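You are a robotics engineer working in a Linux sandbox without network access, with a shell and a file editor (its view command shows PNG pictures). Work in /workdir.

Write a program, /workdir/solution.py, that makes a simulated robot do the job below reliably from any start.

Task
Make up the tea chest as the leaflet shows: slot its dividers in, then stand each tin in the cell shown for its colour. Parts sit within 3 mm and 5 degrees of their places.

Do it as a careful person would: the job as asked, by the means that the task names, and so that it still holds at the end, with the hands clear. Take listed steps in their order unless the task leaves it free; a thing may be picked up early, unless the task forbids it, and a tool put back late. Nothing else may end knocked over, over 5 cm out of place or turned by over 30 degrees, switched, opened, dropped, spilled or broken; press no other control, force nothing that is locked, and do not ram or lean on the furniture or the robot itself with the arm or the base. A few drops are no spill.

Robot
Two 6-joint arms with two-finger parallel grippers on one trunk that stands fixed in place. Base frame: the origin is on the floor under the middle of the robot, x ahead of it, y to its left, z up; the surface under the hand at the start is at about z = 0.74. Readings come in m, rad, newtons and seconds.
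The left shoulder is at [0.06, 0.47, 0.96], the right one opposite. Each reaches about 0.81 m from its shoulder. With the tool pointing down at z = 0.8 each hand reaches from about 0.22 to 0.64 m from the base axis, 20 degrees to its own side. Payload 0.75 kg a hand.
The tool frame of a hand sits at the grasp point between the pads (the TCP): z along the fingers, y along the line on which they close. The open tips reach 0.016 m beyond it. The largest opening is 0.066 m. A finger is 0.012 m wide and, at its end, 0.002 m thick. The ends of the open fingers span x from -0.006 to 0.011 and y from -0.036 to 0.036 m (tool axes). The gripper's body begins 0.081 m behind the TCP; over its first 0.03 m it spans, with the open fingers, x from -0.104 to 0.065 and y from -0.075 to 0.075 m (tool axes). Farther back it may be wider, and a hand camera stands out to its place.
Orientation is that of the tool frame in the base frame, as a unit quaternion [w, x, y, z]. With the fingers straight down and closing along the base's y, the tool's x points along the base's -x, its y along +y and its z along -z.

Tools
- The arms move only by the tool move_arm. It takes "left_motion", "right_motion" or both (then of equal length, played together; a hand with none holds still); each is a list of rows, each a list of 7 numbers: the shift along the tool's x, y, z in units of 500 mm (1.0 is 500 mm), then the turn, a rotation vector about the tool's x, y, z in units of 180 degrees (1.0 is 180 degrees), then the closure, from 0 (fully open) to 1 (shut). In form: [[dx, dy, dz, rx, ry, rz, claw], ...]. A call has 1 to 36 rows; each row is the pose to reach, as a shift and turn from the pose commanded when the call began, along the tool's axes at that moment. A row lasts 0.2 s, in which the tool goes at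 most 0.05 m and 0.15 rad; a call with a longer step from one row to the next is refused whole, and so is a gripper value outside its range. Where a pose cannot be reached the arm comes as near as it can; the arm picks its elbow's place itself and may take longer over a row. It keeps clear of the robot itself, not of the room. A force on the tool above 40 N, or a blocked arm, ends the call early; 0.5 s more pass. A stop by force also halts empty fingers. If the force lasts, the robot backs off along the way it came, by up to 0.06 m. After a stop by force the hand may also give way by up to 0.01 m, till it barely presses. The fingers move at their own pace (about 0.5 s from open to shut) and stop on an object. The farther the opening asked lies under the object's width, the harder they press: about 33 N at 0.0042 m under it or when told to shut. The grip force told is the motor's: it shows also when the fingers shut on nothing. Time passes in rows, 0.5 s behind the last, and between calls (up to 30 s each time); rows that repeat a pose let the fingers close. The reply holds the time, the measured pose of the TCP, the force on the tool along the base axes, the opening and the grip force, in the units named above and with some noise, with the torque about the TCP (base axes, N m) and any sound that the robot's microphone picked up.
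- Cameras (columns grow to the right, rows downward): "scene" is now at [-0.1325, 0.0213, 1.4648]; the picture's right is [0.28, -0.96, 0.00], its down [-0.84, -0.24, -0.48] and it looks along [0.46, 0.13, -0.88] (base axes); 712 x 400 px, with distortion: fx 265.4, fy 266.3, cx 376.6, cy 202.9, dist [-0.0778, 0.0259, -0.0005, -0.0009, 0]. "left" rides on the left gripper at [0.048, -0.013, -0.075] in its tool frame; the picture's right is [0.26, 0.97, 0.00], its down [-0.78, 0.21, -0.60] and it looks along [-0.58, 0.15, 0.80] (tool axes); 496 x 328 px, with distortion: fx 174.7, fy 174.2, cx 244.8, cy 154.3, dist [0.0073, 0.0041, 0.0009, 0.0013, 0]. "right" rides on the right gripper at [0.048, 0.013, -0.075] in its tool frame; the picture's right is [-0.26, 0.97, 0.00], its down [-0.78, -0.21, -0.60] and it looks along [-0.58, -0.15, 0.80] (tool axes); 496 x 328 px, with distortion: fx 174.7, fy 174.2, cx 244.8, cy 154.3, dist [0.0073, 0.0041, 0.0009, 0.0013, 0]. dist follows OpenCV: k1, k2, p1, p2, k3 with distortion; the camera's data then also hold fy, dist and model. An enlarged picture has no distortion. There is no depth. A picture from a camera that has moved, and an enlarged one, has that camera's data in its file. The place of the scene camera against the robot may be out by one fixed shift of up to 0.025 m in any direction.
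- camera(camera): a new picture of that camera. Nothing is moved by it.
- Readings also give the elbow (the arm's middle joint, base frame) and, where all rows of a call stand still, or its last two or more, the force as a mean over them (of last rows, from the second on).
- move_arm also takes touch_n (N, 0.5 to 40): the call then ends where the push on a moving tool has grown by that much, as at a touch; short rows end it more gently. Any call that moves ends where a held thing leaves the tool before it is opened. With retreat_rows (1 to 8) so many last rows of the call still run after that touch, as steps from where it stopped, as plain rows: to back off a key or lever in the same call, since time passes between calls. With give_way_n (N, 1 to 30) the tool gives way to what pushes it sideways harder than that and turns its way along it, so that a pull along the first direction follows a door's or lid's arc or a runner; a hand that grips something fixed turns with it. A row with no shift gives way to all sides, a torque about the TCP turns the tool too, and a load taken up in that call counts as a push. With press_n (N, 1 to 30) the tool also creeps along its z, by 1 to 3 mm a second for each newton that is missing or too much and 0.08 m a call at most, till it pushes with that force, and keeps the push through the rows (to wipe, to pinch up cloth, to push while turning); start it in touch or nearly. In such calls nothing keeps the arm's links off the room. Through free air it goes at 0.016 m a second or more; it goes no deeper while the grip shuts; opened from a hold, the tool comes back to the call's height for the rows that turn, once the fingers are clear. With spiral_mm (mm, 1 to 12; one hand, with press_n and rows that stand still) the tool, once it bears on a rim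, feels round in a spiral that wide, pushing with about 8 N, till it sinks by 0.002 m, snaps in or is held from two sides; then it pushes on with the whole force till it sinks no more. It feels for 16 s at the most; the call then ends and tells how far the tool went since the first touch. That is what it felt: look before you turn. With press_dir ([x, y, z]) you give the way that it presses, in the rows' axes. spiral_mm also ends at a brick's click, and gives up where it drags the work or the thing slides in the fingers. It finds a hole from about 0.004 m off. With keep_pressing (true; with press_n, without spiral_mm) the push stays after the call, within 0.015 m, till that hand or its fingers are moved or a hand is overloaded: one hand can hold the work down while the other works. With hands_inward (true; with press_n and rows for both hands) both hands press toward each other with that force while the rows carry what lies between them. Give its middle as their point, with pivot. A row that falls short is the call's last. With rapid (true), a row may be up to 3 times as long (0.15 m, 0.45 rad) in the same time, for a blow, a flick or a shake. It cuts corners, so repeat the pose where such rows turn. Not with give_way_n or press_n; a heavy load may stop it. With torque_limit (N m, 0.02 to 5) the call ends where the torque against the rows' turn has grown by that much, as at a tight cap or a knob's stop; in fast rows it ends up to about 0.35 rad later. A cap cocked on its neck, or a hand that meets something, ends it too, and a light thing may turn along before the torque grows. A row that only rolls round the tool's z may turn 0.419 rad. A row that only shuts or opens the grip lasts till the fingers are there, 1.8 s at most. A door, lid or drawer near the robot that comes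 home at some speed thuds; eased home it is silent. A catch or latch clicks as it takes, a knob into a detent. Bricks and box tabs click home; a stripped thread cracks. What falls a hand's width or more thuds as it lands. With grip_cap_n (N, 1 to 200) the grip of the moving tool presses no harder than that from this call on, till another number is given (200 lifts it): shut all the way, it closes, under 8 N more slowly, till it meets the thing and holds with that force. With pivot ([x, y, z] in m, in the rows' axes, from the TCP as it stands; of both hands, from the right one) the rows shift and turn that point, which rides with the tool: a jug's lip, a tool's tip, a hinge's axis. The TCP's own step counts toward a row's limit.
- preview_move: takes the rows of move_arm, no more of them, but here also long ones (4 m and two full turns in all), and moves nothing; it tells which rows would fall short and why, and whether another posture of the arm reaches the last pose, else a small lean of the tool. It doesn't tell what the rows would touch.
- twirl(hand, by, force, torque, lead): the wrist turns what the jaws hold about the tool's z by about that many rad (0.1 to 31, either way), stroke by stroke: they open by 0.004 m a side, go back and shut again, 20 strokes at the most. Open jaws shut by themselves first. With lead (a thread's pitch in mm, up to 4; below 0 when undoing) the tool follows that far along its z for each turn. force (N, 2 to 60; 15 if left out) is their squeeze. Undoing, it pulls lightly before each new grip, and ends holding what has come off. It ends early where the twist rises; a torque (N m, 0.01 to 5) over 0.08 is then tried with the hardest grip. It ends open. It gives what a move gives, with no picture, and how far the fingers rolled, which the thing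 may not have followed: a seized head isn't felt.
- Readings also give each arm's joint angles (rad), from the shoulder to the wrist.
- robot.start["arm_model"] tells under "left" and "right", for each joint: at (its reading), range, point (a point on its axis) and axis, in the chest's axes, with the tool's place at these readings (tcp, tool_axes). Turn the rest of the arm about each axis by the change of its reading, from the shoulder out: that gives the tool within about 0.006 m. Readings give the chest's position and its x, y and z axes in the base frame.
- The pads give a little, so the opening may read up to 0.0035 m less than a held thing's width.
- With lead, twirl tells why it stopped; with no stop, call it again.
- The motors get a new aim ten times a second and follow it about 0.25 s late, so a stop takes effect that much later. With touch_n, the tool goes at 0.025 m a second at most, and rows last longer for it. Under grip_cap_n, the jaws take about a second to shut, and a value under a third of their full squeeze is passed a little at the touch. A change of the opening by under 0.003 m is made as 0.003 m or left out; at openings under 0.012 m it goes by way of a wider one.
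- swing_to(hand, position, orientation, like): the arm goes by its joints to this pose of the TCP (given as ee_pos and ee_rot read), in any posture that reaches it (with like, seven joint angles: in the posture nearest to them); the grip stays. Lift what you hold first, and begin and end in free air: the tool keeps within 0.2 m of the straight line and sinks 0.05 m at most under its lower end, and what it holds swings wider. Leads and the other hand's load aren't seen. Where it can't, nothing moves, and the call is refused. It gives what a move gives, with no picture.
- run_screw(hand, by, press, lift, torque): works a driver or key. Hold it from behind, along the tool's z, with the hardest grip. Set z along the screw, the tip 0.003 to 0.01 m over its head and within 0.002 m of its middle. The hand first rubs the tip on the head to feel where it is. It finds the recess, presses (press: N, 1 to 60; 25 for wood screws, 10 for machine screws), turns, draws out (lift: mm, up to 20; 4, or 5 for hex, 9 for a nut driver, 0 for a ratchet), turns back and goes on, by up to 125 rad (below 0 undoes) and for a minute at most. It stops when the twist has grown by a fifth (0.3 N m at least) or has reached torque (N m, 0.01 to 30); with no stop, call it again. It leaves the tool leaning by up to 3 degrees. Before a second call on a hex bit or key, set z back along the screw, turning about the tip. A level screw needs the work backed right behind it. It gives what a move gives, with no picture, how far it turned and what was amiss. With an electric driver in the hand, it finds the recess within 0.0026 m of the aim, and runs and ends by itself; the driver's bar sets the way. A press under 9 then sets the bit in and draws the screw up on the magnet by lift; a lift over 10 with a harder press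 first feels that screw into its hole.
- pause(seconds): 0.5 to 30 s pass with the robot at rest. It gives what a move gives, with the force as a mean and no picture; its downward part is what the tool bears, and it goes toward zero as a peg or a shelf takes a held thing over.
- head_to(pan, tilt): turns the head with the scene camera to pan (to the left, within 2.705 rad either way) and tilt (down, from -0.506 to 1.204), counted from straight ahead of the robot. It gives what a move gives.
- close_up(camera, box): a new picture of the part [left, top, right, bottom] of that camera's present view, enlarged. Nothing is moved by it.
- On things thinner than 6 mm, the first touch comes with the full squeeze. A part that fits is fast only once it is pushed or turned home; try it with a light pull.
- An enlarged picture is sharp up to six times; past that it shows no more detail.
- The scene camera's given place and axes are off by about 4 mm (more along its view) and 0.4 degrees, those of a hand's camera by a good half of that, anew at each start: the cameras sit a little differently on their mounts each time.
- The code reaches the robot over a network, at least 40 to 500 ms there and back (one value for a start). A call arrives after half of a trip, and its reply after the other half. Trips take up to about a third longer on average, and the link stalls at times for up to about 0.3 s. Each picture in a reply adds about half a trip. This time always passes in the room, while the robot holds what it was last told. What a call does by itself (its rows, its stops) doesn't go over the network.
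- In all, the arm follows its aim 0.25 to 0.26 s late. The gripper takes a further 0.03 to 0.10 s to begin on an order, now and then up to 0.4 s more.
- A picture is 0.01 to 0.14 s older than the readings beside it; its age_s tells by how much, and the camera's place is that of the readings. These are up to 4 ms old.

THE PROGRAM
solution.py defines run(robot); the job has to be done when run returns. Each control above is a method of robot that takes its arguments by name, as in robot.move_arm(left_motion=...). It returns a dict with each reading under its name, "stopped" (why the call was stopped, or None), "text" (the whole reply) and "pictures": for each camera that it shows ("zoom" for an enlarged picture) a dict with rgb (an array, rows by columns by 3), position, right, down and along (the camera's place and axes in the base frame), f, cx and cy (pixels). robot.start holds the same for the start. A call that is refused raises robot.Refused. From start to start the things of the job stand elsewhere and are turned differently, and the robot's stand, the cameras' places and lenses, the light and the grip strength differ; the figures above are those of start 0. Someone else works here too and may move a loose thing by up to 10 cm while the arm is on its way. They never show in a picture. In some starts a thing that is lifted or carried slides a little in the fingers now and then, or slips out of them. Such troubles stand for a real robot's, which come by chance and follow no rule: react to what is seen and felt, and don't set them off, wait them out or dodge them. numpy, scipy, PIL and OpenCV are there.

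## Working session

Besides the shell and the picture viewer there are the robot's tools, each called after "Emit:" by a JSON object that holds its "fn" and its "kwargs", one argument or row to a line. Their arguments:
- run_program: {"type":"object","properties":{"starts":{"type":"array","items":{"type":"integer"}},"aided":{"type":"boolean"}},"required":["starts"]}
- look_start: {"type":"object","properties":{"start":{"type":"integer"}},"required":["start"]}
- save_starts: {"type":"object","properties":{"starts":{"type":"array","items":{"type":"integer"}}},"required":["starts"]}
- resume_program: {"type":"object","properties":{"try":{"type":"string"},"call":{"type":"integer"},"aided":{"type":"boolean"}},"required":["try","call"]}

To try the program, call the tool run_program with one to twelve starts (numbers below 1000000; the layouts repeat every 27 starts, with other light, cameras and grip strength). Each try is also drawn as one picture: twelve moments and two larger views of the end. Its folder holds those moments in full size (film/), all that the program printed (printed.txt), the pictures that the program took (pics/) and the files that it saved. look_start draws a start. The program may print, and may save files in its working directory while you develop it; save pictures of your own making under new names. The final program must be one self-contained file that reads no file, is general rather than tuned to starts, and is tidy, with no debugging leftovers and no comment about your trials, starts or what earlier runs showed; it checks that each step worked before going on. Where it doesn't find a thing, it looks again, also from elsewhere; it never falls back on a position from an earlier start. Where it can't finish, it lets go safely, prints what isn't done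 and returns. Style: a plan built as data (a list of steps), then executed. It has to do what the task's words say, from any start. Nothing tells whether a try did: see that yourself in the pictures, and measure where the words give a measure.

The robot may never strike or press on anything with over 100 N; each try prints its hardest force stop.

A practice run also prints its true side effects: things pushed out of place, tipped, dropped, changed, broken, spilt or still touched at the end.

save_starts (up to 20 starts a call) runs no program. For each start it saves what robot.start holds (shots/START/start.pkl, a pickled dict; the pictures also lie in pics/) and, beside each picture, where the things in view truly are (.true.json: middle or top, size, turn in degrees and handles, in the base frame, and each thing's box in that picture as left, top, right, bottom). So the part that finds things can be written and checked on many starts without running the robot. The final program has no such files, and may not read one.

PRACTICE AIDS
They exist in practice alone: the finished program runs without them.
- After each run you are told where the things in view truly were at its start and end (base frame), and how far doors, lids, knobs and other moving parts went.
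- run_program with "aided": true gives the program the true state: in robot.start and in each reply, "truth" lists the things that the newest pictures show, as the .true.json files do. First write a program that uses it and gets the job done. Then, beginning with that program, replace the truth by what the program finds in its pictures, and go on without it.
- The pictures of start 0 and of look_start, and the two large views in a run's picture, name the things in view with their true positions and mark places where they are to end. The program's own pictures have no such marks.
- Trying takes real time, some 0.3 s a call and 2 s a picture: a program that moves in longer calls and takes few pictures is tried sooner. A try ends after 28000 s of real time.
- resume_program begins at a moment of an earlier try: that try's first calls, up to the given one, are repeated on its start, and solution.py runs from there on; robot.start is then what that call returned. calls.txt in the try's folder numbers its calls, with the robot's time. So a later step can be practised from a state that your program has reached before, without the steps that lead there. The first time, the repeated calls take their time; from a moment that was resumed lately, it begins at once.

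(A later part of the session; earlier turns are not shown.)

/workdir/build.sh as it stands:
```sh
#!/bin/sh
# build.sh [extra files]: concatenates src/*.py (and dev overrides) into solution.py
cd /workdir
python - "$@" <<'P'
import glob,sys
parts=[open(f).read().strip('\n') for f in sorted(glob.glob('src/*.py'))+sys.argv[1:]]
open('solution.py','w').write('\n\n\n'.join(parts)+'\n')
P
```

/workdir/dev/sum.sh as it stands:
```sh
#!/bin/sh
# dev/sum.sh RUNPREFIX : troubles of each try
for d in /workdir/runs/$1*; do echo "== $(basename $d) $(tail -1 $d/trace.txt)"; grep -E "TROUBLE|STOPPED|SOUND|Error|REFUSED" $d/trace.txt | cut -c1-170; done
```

```bash
cd /workdir; dev/sum.sh 040 | uniq | head -60; cat dev/precise.py; python dev/precise.py 040 2>&1 | tail -30; for d in runs/040*; do echo $d; cat $d/printed.txt | tail -3; done
```

```text
== 040_start54 [661 1124s] END real 1273
== 040_start55 [603 1232s] END real 1274
== 040_start56 [675 1054s] END real 1191
== 040_start57 [671 1129s] END real 1255
== 040_start58 [649 1231s] END real 1372
== 040_start63 [708 1294s] END real 1391
[535 982s] TROUBLE the orange tin is not where it was expected
[590 1081s] STOPPED move_arm stopped in row 8 (left hand): the held thing left the tool; the commanded pose is now the measured one
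[590 1081s] TROUBLE the left arm was stopped: stopped in row 8 (left hand): the held thing left the tool; the commanded pose is now the measured one
== 040_start66 [705 1224s] END real 1330
[470 812s] STOPPED move_arm stopped in row 6 (right hand): the held thing left the tool; the commanded pose is now the measured one
[470 812s] TROUBLE the right arm was stopped: stopped in row 6 (right hand): the held thing left the tool; the commanded pose is now the measured one
[479 825s] TROUBLE the green tin does not stand in its cell
== 040_start86 [676 1121s] END real 1242
== 040_start88 [663 1040s] END real 1174
[42 82s] TROUBLE the chest is not in the fingers
== 040_start91 [795 1428s] END real 1481
[266 478s] TROUBLE the cream tin slid in the fingers
[354 621s] TROUBLE the purple tin is not where it was expected
[538 946s] STOPPED move_arm stopped in row 6 (right hand): the held thing left the tool; the commanded pose is now the measured one
[538 946s] TROUBLE the right arm was stopped: stopped in row 6 (right hand): the held thing left the tool; the commanded pose is now the measured one
[546 954s] TROUBLE the black tin does not stand in its cell
[626 1120s] STOPPED move_arm stopped in row 6 (left hand): the held thing left the tool; the commanded pose is now the measured one
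[626 1120s] TROUBLE the left arm was stopped: stopped in row 6 (left hand): the held thing left the tool; the commanded pose is now the measured one
[634 1129s] TROUBLE the blue tin does not stand in its cell
[683 1249s] TROUBLE the blue tin cannot go in as it was held
import sys,re; sys.path.insert(0,'/workdir/dev')
from dbg import *
def raw(f,F=None):
    F=(f.freedoms if F is None else F).copy(); F[:,:3]-=np.cross(F[:,3:],f.about); return F
def measure(run):
    L=open(f'/workdir/runs/{run}/trace.txt').read(); L=L[L.rindex('scan bamboo'):]
    ks=[(int(k),n) for k,n in re.findall(r'fit(\d+) (\w+) v1',L) if n in TINS]
    out={}
    if not ks: return out
    f=load_fit(run,ks[0][0]); v=f.views[0][0]; ch=f.others[0].pose; allb=f.movers+f.others
    tins=[b for b in allb if isinstance(b.shape,Tin)]; rest=[b for b in allb if not isinstance(b.shape,Tin)]
    r=Fitter([v],rest[:1],anywhere(ch.p,MM,.2*DEG),(),rest[1:]+tins).run(); tins=moved(tins,r.move); rest=moved(rest,r.move); ch=r.move@ch
    for b in tins:
        g=Fitter([v],[b],np.vstack([slides(X*2*MM,Y*2*MM,Z*.1*MM),swivels(b.pose.p,X*.1*DEG,Y*.1*DEG)]),rest+[t for t in tins if t is not b]).run()
        c=b.pose(Tin.centre); out[[k for k in TINS if TINS[k] is b.shape][0]]=((g.move(c)-c)@ch.R*1e3)[:2]
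    return out
if __name__=='__main__':
  A=[];E=[]
  cells=dict(zip('green yellow red cream blue black orange purple'.split(),CELLS))
  for r in sorted(glob.glob('/workdir/runs/%s_*'%sys.argv[1])):
    run=r.split('/')[-1]
    o=measure(run); print(run,' '.join('%s(%.1f %.1f)'%(k[:3],*v) for k,v in o.items())); A+=list(o.values())
    log,_=pickle.load(open(r+'/log2.pkl','rb')); tr=[x['truth'] for n,k,x in log if x.get('truth') and sum('tin' in t['name'] for t in x['truth'])>=8 and any('chest' in t['name'] for t in x['truth'])]
    if tr and o:
        tr=tr[-1]; c=[t for t in tr if 'chest' in t['name']][0]; ch=on_table(*c['centre'][:2],c['yaw']*DEG)
        E+=[o[t['name'].split()[0]]-(ch.inv()(t['centre'])-cells[t['name'].split()[0]])[:2]*1e3 for t in tr if 'tea tin' in t['name'] and t['name'].split()[0] in o]
  A=np.array(A);E=np.array(E); print('rms',np.sqrt((A**2).mean(0)),'radii',np.sort(np.hypot(*A.T))[-12:],'med',np.median(np.hypot(*A.T))); print('vs truth',E.mean(0),E.std(0))
040_start54 bla(-0.7 1.1) gre(-0.3 -0.2) yel(0.5 -0.4) red(0.1 -0.4) blu(-0.3 0.3) cre(-0.4 -0.8) ora(-0.3 -0.7) pur(-0.4 -1.0)
040_start55 bla(-0.0 1.6) ora(-0.3 0.8) red(-0.6 1.5) pur(-0.4 1.1) yel(-0.2 0.8) blu(1.6 0.5) cre(-0.6 0.3) gre(-1.7 1.2)
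040_start56 bla(-0.3 1.5) cre(-0.4 0.7) red(-0.9 1.5) pur(-0.1 1.7) yel(-0.9 2.0) ora(-0.9 1.1) gre(-0.8 -0.1) blu(-0.9 0.9)
040_start57 bla(-0.1 -0.6) blu(0.4 -0.6) gre(0.7 -1.3) cre(1.5 -0.1) ora(0.5 -1.3) pur(0.9 -0.5) red(0.4 -1.5) yel(-0.5 -0.7)
040_start58 bla(2.1 0.7) blu(-1.1 -1.6) cre(-0.0 -1.1) ora(0.2 0.5) pur(-0.9 -1.7) red(-0.1 -1.1) yel(0.1 0.1) gre(1.2 -1.2)
040_start63 bla(-0.9 1.7) cre(-0.1 -0.4) pur(1.1 -0.4) blu(0.7 0.4) gre(0.3 0.2) ora(2.2 0.4) red(-1.3 1.8) yel(-1.3 1.0)
040_start66 bla(-0.1 -1.4) blu(0.3 0.1) ora(-0.4 -0.3) pur(-0.1 0.6) gre(0.1 -0.5) yel(-0.4 -1.3) red(0.9 -0.1) cre(0.5 -2.3)
040_start86 bla(1.1 -1.0) pur(-0.5 -0.2) ora(-0.5 0.1) cre(-1.4 -0.4) red(-0.4 -0.1) blu(1.1 0.5) gre(0.7 0.4) yel(0.2 0.1)
040_start88 bla(1.3 -0.6) ora(-0.7 0.9) yel(-0.2 -0.8) pur(1.4 -0.3) red(0.8 -0.3) blu(-0.2 0.2) gre(-1.7 -0.5) cre(1.1 -0.6)
040_start91 bla(-0.4 -1.1) cre(0.6 1.1) red(0.5 0.2) pur(-0.7 -0.3) yel(-0.6 0.9) ora(0.0 0.3) blu(0.2 0.2) gre(0.3 0.2)
rms [0.81 0.93] radii [1.73 1.74 1.76 1.91 1.93 1.94 2.04 2.16 2.18 2.24 2.25 2.33] med 1.058859275740277
vs truth [ 0.07 -0.55] [0.52 0.64]
runs/040_start54
runs/040_start55
runs/040_start56
runs/040_start57
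runs/040_start58
runs/040_start63
runs/040_start66
runs/040_start86
runs/040_start88
runs/040_start91
```

View /workdir/runs/040_start54/film.png

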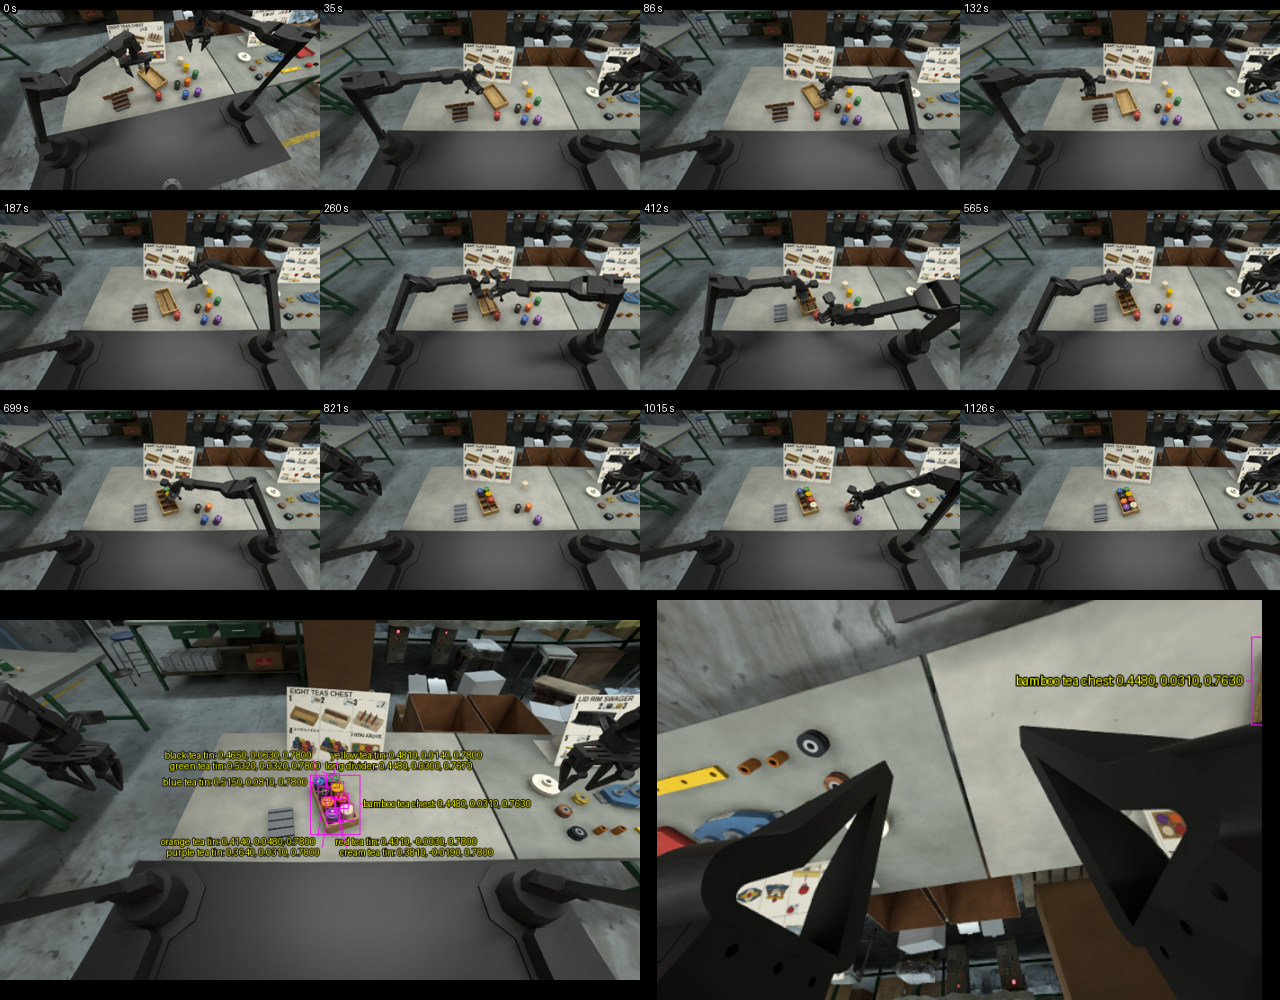

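```bash
cd /workdir; grep -E "SHIFT_CHEST|mine chest" runs/040_start54/trace.txt | head -6 | cut -c1-120
```

```text
[33 68s]    mine chest [495.6  -29.03 740.  ] -151.9 {'leaflet': [693, 30, 740], 'orange tin': [379, -270, 740], 'blue t
[33 68s] SHIFT_CHEST
[36 68s]    mine chest [495.6  -29.03 740.  ] -151.9 {'leaflet': [693, 30, 740], 'orange tin': [379, -270, 740], 'blue t
[50 107s]    mine chest [445.43  36.84 740.  ] -161.5 {'leaflet': [693, 30, 740], 'orange tin': [379, -270, 740], 'blue 
[53 107s]    mine chest [445.46  36.83 740.  ] -161.5 {'leaflet': [693, 30, 740], 'orange tin': [379, -270, 740], 'blue 
[102 194s]    mine chest [445.64  36.2  740.  ] -161.4 {'leaflet': [687, 30, 740], 'orange tin': [379, -270, 740], 'blue
```

```bash
cd /workdir && dev/ctx.sh 040_start88 "chest is not in the fingers" 16 32 | cut -c1-200; sed -n 1,251p src/d_arm.py
```

```text
[36 65s] scan blue 0.82 [306. 87.] 0
[36 65s] scan orange 0.67 [ 513. -222.] 0
[36 65s] scan cream 0.61 [ 351. -366.] 0
[36 65s] scan red 0.8 [ 312. -198.] 0
[36 65s] scan green 0.78 [ 495. -468.] 0
[36 65s] scan black 0.38 [576. 0.] 0
[36 65s] scan purple 0.79 [ 528. -315.] 0
[36 65s] scan yellow 0.82 [ 426. -225.] 0
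[36 65s] scan walnut 0.79 [435. 291.] -92
[36 65s] errs {'chest': (3,), 'blue': (4,), 'orange': (7,), 'cream': (6,), 'red': (4,), 'green': (8,), 'black': (4,), 'purple': (7,), 'yellow': (6,), 'long': (3,)}
[36 65s] mine chest [444.68 4.94 740. ] 96.1 {'leaflet': [663, 117, 740], 'blue tin': [306, 89, 740], 'orange tin': [516, -222, 740], 'cream tin': [351, -364, 740], 'red 
[37 75s] l n18 free err [-1.27 0.01 -1.44] [ 0.09 0.57 -0.02] dq [-0.7 4.3 -2.7 7.3 5.9 -3.8] z 111.3 op 66.0
[38 75s] fit17 chest v1 sc 0.81 n 316 d [ 0.1 -0.35 0.29] [-0.12 0.01 -0.03]
[39 77s] CLOSE_ON chest left cost 1.5 lean 0 grip [79.5 55. 35.7] back [0. 0. 1.]
[40 80s] l n12 free err [ 0.18 1.28 -1.79] [ 0.51 0.17 -0.02] dq [-0.5 5.9 -4.7 -3.9 7.5 0.9] z 52.1 op 30.0
[41 81s] l n2 free err [-0.83 2.48 -2.18] [0.59 0.25 0.13] dq [-0.6 3. 2.5 -3.5 5.2 3.5] z 45.7 op 30.0
[42 82s] TROUBLE the chest is not in the fingers
[42 82s] LET_GO left
[44 86s] l n6 cont err [ 0.53 -0. -1.14] [-0.15 -0.18 0.17] dq [-0.5 0.5 3.4 -0.8 -7.8 2.9] z 67.8 op 23.0
[45 87s] l n3 free err [ 0.75 -0.91 0.15] [-0.22 -0.26 0.01] dq [ 0.4 -0.2 -0.1 -1.2 -5.6 1.2] z 98.0 op 23.0
[45 87s] RECOVER
[46 90s] l n11 cont err [ 1.01 -0.36 0.3 ] [-0.08 0.07 0.04] dq [-1.8 2.9 -6.1 1.8 2.9 -1.5] z 163.0 op 23.0
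[46 90s] SHIFT_CHEST
[46 90s] SURVEY
[47 94s] l n17 free err [0.77 1.34 0.27] [-0.07 -0.2 -0.1 ] dq [-6.9 2.4 -2.6 2.5 -2.5 -8.4] z 340.4 op 23.0
[48 94s] scan bamboo 0.49 [468. -51.] 96
[48 94s] fit18 chest v1 sc 0.87 n 273 d [ 0.37 -1.46 0.07] [-0.02 0.02 -0. ]
[49 94s] fit19 chest v1 sc 0.85 n 948 d [-0.63 1.32 0.35] [ 0.04 -0. 0.09]
[50 94s] scan ink 0.77 [663. 117.] -92
[50 94s] scan blue 0.82 [306. 87.] 0
[50 94s] scan orange 0.68 [ 513. -222.] 0
[50 94s] scan cream 0.61 [ 351. -366.] 0
[50 94s] scan red 0.8 [ 312. -198.] 0
[50 94s] scan green 0.78 [ 495. -471.] 0
[50 94s] scan black 0.34 [579. 0.] 0
[50 94s] scan purple 0.79 [ 528. -315.] 0
[50 94s] scan yellow 0.81 [ 426. -225.] 0
[50 94s] scan walnut 0.78 [435. 291.] -92
[50 94s] errs {'chest': (3,), 'blue': (4,), 'orange': (7,), 'cream': (6,), 'red': (4,), 'green': (8,), 'black': (4,), 'purple': (7,), 'yellow': (6,), 'long': (3,)}
[50 94s] mine chest [468.17 -51.25 740. ] 96.1 {'leaflet': [663, 117, 740], 'blue tin': [306, 89, 740], 'orange tin': [516, -222, 740], 'cream tin': [351, -364, 740], 're
[51 101s] r n20 free err [-0.73 0.47 -2.11] [ 0.07 -0.02 0.18] dq [ 1.4 1.5 4.9 0.7 -7.7 -1.9] z 110.6 op 66.0
[52 101s] fit20 chest v1 sc 0.72 n 348 d [ 0.3 -1.23 0.22] [-0.04 -0. -0.08]
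[53 102s] CLOSE_ON chest right cost 1.5 lean 0 grip [-79.5 55. 35.7] back [0. 0. 1.]
[54 105s] r n12 free err [-0.3 -0.4 1.34] [-0.23 0.05 -0.12] dq [ 0.8 -1.9 -1.6 -2.7 6.8 4.3] z 55.2 op 30.0
[55 107s] r n3 free err [1.09 0.07 0.61] [ 0.33 -0.2 0.09] dq [-2.1 -2.5 2.4 2.2 -6.5 -5. ] z 48.5 op 30.0
[57 114s] r n29 cont err [ 6.05 -5.02 -0.3 ] [-0.38 -0.26 -0.35] dq [-12.4 0.2 0.8 -8.6 2. -2. ] z 47.4 op 7.5
[57 114s] LET_GO right
[59 118s] r n6 cont err [-5.66 4.4 -1.33] [0.46 0.39 0.21] dq [10. 1.7 1.8 11.4 -6.2 1.3] z 71.0 op 22.6
[60 120s] r n3 free err [-0.34 -0.2 -0.77] [ 0.09 -0.06 0.07] dq [ 0.3 -1.4 5.4 0. -5.9 -1. ] z 100.2 op 22.6
# ---------------------------------------------------------------- arms

class Chain:
    """The six joints of one arm."""

    def __init__(self, model, trunk):
        self.real = real = [i for i, axis in enumerate(model["axis"]) if np.linalg.norm(axis) > 0.5]
        self.home, self.limits = np.array(model["at"])[real], np.array(model["range"])[real]
        self.points = trunk(np.array(model["point"])[real])
        self.axes = unit(np.array(model["axis"])[real]) @ trunk.R.T
        self.tool = trunk @ Pose(model["tcp"], Rotation.from_matrix(np.transpose(model["tool_axes"])).as_matrix())
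        self.shoulder = self.points[1]
        self.wrist = self.tool.inv()(self.points[4])

    def forward(self, q):
        """The tool's pose and its Jacobian."""
        R, t = np.eye(3), np.zeros(3)
        points, axes = np.empty((6, 3)), np.empty((6, 3))
        for i in range(6):
            points[i], axes[i] = R @ self.points[i] + t, R @ self.axes[i]
            step = turn(axes[i] * (q[i] - self.home[i]))
            R, t = step @ R, step @ (t - points[i]) + points[i]
        tool = Pose(t, R) @ self.tool
        return tool, np.vstack([np.cross(axes, tool.p - points).T, axes.T])

    def inverse(self, goal, near=None):
        """Joint angles for a pose, found from those given or from the start's posture."""
        q = self.guess(goal) if near is None else np.array(near, float)
        for _ in range(25):
            tool, jacobian = self.forward(q)
            miss = np.r_[goal.p - tool.p, turn_vector(goal.R @ tool.R.T)]
            if np.abs(miss).max() < 2e-6:
                break
            step = np.linalg.solve(jacobian.T @ jacobian + 1e-7 * np.eye(6), jacobian.T @ miss)
            q += step * min(1.0, 0.4 / np.abs(step).max())
        if near is None:
            q[5] = wrap(q[5])
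        return q

    def guess(self, goal):
        q = self.home.copy()
        here, there = self.points[4] - self.shoulder, goal(self.wrist) - self.shoulder
        q[0] += wrap(np.arctan2(there[1], there[0]) - np.arctan2(here[1], here[0])) * self.axes[0, 2]
        rest = self.forward(q)[0].R.T @ goal.R
        q[5] += np.arctan2(rest[1, 0] - rest[0, 1], rest[0, 0] + rest[1, 1]) * (self.axes[5] @ self.tool.R[:, 2])
        return q

    def stretch(self, goal):
        return np.linalg.norm(goal(self.wrist) - self.shoulder)


def finger_outline(opening):
    """Points on the fingertips' outline as their own camera sees it, and points just inside them."""
    edge, inner = [], []
    for side in (-1, 1):
        tip, root = finger_sections(opening, side)[:2]
        for a, b, count in ((tip[3], root[3], 14), (tip[0], root[0], 14), (tip[0], tip[2], 3)):
            points = np.linspace(a, b, count + 2)[1:-1]
            edge.append(np.stack([points, points + MM * unit(b - a)], 1))
            inner += [(tip.mean(0) + root.mean(0)) / 2] * count
    return np.vstack(edge), np.array(inner)


MOUNTS = {"left": Pose((0.0477, -0.0127, -0.0747), turn((-0.54377, -0.41822, 1.26341))),
          "right": Pose((0.0477, 0.0127, -0.0747), turn((-0.44843, -0.58231, 1.75917)))}
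EASY_REACH, FULL_REACH = 0.592, 0.602

# How far a joint's command has to lead it, in rad: a fixed part, and a part per metre of the tool's lever on it.
SAG = np.array([[0, 3, -5, 0, 0, 0], [0, 45, 17, 40, 35, 0]]) * 0.001
FRICTION = np.array([[5, 2.5, 6, 3, 2, 5.5], [0, 22, 10, 0, 0, 0]]) * 0.001


def reach_cost(stretch):
    return (np.maximum(stretch - 0.5, 0) / 0.06) ** 2 + (np.maximum(stretch - 0.56, 0) / 0.018) ** 2


class Arm:
    """One arm with its hand and camera. Poses are true ones: the readings' errors are taken out."""

    def __init__(self, robot, side):
        self.robot, self.side = robot, side
        trunk = Pose(robot.start["chest position"], np.transpose(robot.start["chest axes"]))
        self.chain = Chain(robot.start["arm_model"][side], trunk)
        self.rest = Pose(self.chain.shoulder + [0.19, np.copysign(0.08, self.chain.shoulder[1]), 0.12], hand_axes(0))
        self.mount, self.offsets = MOUNTS[side], np.zeros(6)
        self.aim, self.adrift, self.resting = self.chain.home, True, False
        self.sag, self.friction = SAG[0], FRICTION[0]
        self.claw, self.bias, self.last_view = 0.0, None, None
        self.held, self.hold, self.width, self.source = None, None, None, None
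        self.read(robot.start)

    @property
    def tool(self):
        return self.chain.forward(self.q + self.offsets)[0]

    @property
    def hand(self):
        return Body(hand_shape(self.opening), self.tool)

    def read(self, reply):
        quaternion = np.roll(reply[self.side + "_ee_rot"], -1)
        pose = Pose(reply[self.side + "_ee_pos"], Rotation.from_quat(quaternion).as_matrix())
        self.joints = np.array(reply[self.side + "_joint angles"])
        self.q = self.chain.inverse(pose, self.joints[self.chain.real])
        self.opening, self.elbow = reply[self.side + "_opening"], np.array(reply[self.side + "_elbow"])

    def look(self, points=None):
        """A picture from the hand's camera; with points, an enlarged one of them."""
        if points is None:
            view = self.last_view = View(self.robot.camera(camera=self.side)["pictures"][self.side])
        else:
            box = self.last_view.box((self.last_view.pose @ (self.tool @ self.mount).inv())(points))
            view = View(self.robot.close_up(camera=self.side, box=box)["pictures"]["zoom"])
        self.q = self.chain.inverse(view.pose @ MOUNTS[self.side].inv(), self.q)
        view.pose = self.tool @ self.mount
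        view.blank_fingers(self.tool, self.opening, 0.012)
        return view

    def facing(self, point, heading, slant, distance):
        """The pose in which the camera has a point in clear view, slant counted from straight down."""
        R = hand_axes(heading, slant - 17 * DEG)
        return Pose(point - distance * hand_axes(heading, slant)[:, 2] - R @ self.mount.p, R)

    def find_mount(self, view):
        """Works out where the camera sits from the outline of its own fingers."""
        edge, inner = (self.tool(points) for points in finger_outline(self.opening))
        pixels = view.project(edge)
        normal = unit(pixels[:, 1] - pixels[:, 0])[:, ::-1] * [-1, 1]
        normal *= np.sign(((pixels[:, 0] - view.project(inner)) * normal).sum(1))[:, None]
        grey, best = view.smooth.mean(2), np.zeros(3)
        lattice = np.stack(np.meshgrid(*[np.arange(-10, 11)] * 3), -1).reshape(-1, 3) * [1, 1, 2] @ view.pose.R.T
        for step, probe, full in ((0.7 * MM, 1.5, 40), (0.12 * MM, 0.8, 120)):
            shifts = best + lattice * step
            pixels = view.project(edge[:, 0] - shifts[:, None])
            rise = view.sample(pixels + probe * normal, grey) - view.sample(pixels - probe * normal, grey)
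            best = shifts[np.tanh(rise / full).mean(1).argmax()]
        self.mount = self.mount.shifted(best @ self.tool.R)
        view.pose = self.tool @ self.mount

    def strain(self, goal, margin=1.0):
        """How awkward a pose is for the arm; infinite where it is not in reach with that share of a margin."""
        stretch = self.chain.stretch(goal)
        if not 0.2 < stretch < EASY_REACH + 0.008 * (1 - margin):
            return np.inf
        q = self.chain.inverse(goal)
        spare = np.minimum(q - self.chain.limits[:, 0], self.chain.limits[:, 1] - q)
        if (spare < margin * np.array([0.1, 0.04, 0.1, 0.3, 0.1, 0.3])).any() or q[4] < 0.1 + 0.14 * margin:
            return np.inf
        return reach_cost(stretch) + 0.12 * q[5] ** 2 + 0.5 * q[3] ** 2 + 20 * max(0.5 - q[4], 0) ** 2

    def send(self, aims):
        """Commands the joints through these angles, in as few calls as the rows allow."""
        while aims:
            back, rows = self.chain.forward(self.aim)[0].inv(), []
            for aim in aims[:36]:
                step = back @ self.chain.forward(aim)[0]
                if rows and np.linalg.norm(turn_vector(step.R)) > 2.6:
                    break
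                rows.append([*(step.p / 0.5), *(turn_vector(step.R) / np.pi), self.claw])
            reply = self.robot.move_arm(**{self.side + "_motion": np.array(rows).tolist()})
            self.aim, aims, self.resting = aims[len(rows) - 1], aims[len(rows):], False
            self.read(reply)
            if reply["stopped"] or np.abs(self.aim - self.q).max() > 0.15:
                self.aim, self.adrift = self.q, True
                raise Trouble(f"the {self.side} arm was stopped: {reply['stopped']}")

    def play(self, path, free=True):
        """Takes the joints along a path, each commanded ahead by what its friction holds it back."""
        at, mark, lead, aims = self.q, self.q, self.aim - self.q, []
        way = np.zeros(6)
        for q in path:
            moving = np.abs(q - mark) > 0.0012
            way, mark = np.where(moving, np.sign(q - mark), way), np.where(moving, q, mark)
            lever = self.chain.forward(q)[1][2]
            edge = self.sag + SAG[1] * lever + way * np.maximum(self.friction + FRICTION[1] * np.abs(lever), 0)
            wanted = np.where(moving & (np.abs(lead - edge) > 0.004), edge, lead)
            if np.abs(wanted - lead).max() > 0.008 and np.abs(q - at).max() < 0.04:
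                aims.append(at + wanted)
            at, lead = q, wanted
            aims.append(at + lead)
        self.send(aims)
        if free and not self.adrift:
            surprise = np.abs(way) * np.clip(self.aim - self.q - edge, -0.008, 0.008)
            self.sag, self.friction = self.sag + 0.15 * surprise, self.friction + 0.08 * way * surprise

    def follow(self, *goals, pace=0.012, free=True):
        """Moves the tool in straight lines through the goals."""
        here, q, path = self.tool, self.q + self.offsets, []
        for goal in goals:
            if self.chain.stretch(goal) > FULL_REACH:
                raise Trouble(f"the {self.side} arm is too short for the move")
            far, angle = here.gap(goal)
            count = int(max(far / pace, angle / min(4 * pace, 0.1))) + 1
            for k in range(1, count + 1):
                q = self.chain.inverse(here.towards(goal, k / count), q)
                path.append(q - self.offsets)
            here = goal
        self.play(path, free)

    def within_reach(self, pose):
        """The pose, drawn in toward the shoulder where the arm's length ends."""
        out = pose(self.chain.wrist) - self.chain.shoulder
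        return pose.shifted(-unit(out * [1, 1, 0]) * 1.2 * max(np.linalg.norm(out) - FULL_REACH + 0.002, 0))

    def rise(self, by, pace=0.012, free=True):
        self.follow(self.within_reach(self.tool.shifted(Z * by)), pace=pace, free=free)

    def back_off(self, by):
        self.follow(self.within_reach(self.tool @ Pose(-Z * by)), pace=0.006, free=False)

    def route(self, goal):
        """Poses along the straight line to a goal, the hand turning the way that the wrist can."""
        start, first, last = self.tool, self.q + self.offsets, self.chain.inverse(goal)
        count = int(max(start.gap(goal)[0] / 0.035, np.abs(last - first)[[0, 3, 4, 5]].sum() / 0.11)) + 1
        way = [Pose(start.p + share * (goal.p - start.p), self.chain.forward(first + share * (last - first))[0].R)
               for share in np.arange(1, count) / count]
        return [self.within_reach(pose) for pose in way] + [goal]

    def travel(self, goal):
        self.follow(*self.route(goal), pace=0.04)

    def grip(self, opening):
        self.claw = 1 - opening / WIDEST
        self.send([self.aim] * 2)

    def check_grip(self):
        """Trouble, and an empty hand, unless the fingers stand as far apart as the held part is thick."""
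        if self.held and not max(self.width - 0.005, 0.0015) < self.opening < self.width + 0.0015:
            name, self.held = self.held, None
            raise Trouble(f"the {name} is not in the fingers")

    def park(self):
        """Takes the arm out of the way, keeping what it holds level and low."""
        if self.resting:
            return
        goal = self.rest
        if self.held:
            out = self.tool(self.chain.wrist) - self.chain.shoulder
            goal = self.tool.turned(Z * -np.arctan2(out[1], out[0]), self.chain.shoulder)
            goal = goal.shifted(X * (0.3 - np.linalg.norm(out[:2])))
        self.travel(goal)
        if self.adrift:
            self.pin(goal)
        self.resting = not self.held

    def pin(self, pose):
        """A swing by the joints to a pose close by, after which it is known again what is commanded."""
        quaternion = np.roll(Rotation.from_matrix(pose.R).as_quat(), 1)
        self.read(self.robot.swing_to(hand=self.side, position=pose.p.tolist(), orientation=quaternion.tolist(),
                                      like=self.joints.tolist()))
        self.aim, self.adrift = self.chain.inverse(pose, self.q), False
```

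```bash
cd /workdir && ./build.sh && python -c "import solution" && grep -nE "open\(|pickle|truth|print\(" solution.py; md5sum solution.py; wc -l solution.py; cp solution.py dev/solution_041.py
```

```text
2328:        print(f"Not done: {step.title} ({job.reasons.get(step.title, 'it has to wait for an earlier step')}).")
5570fd971916820721c9cde6af8aeba1  solution.py
2328 solution.py
```

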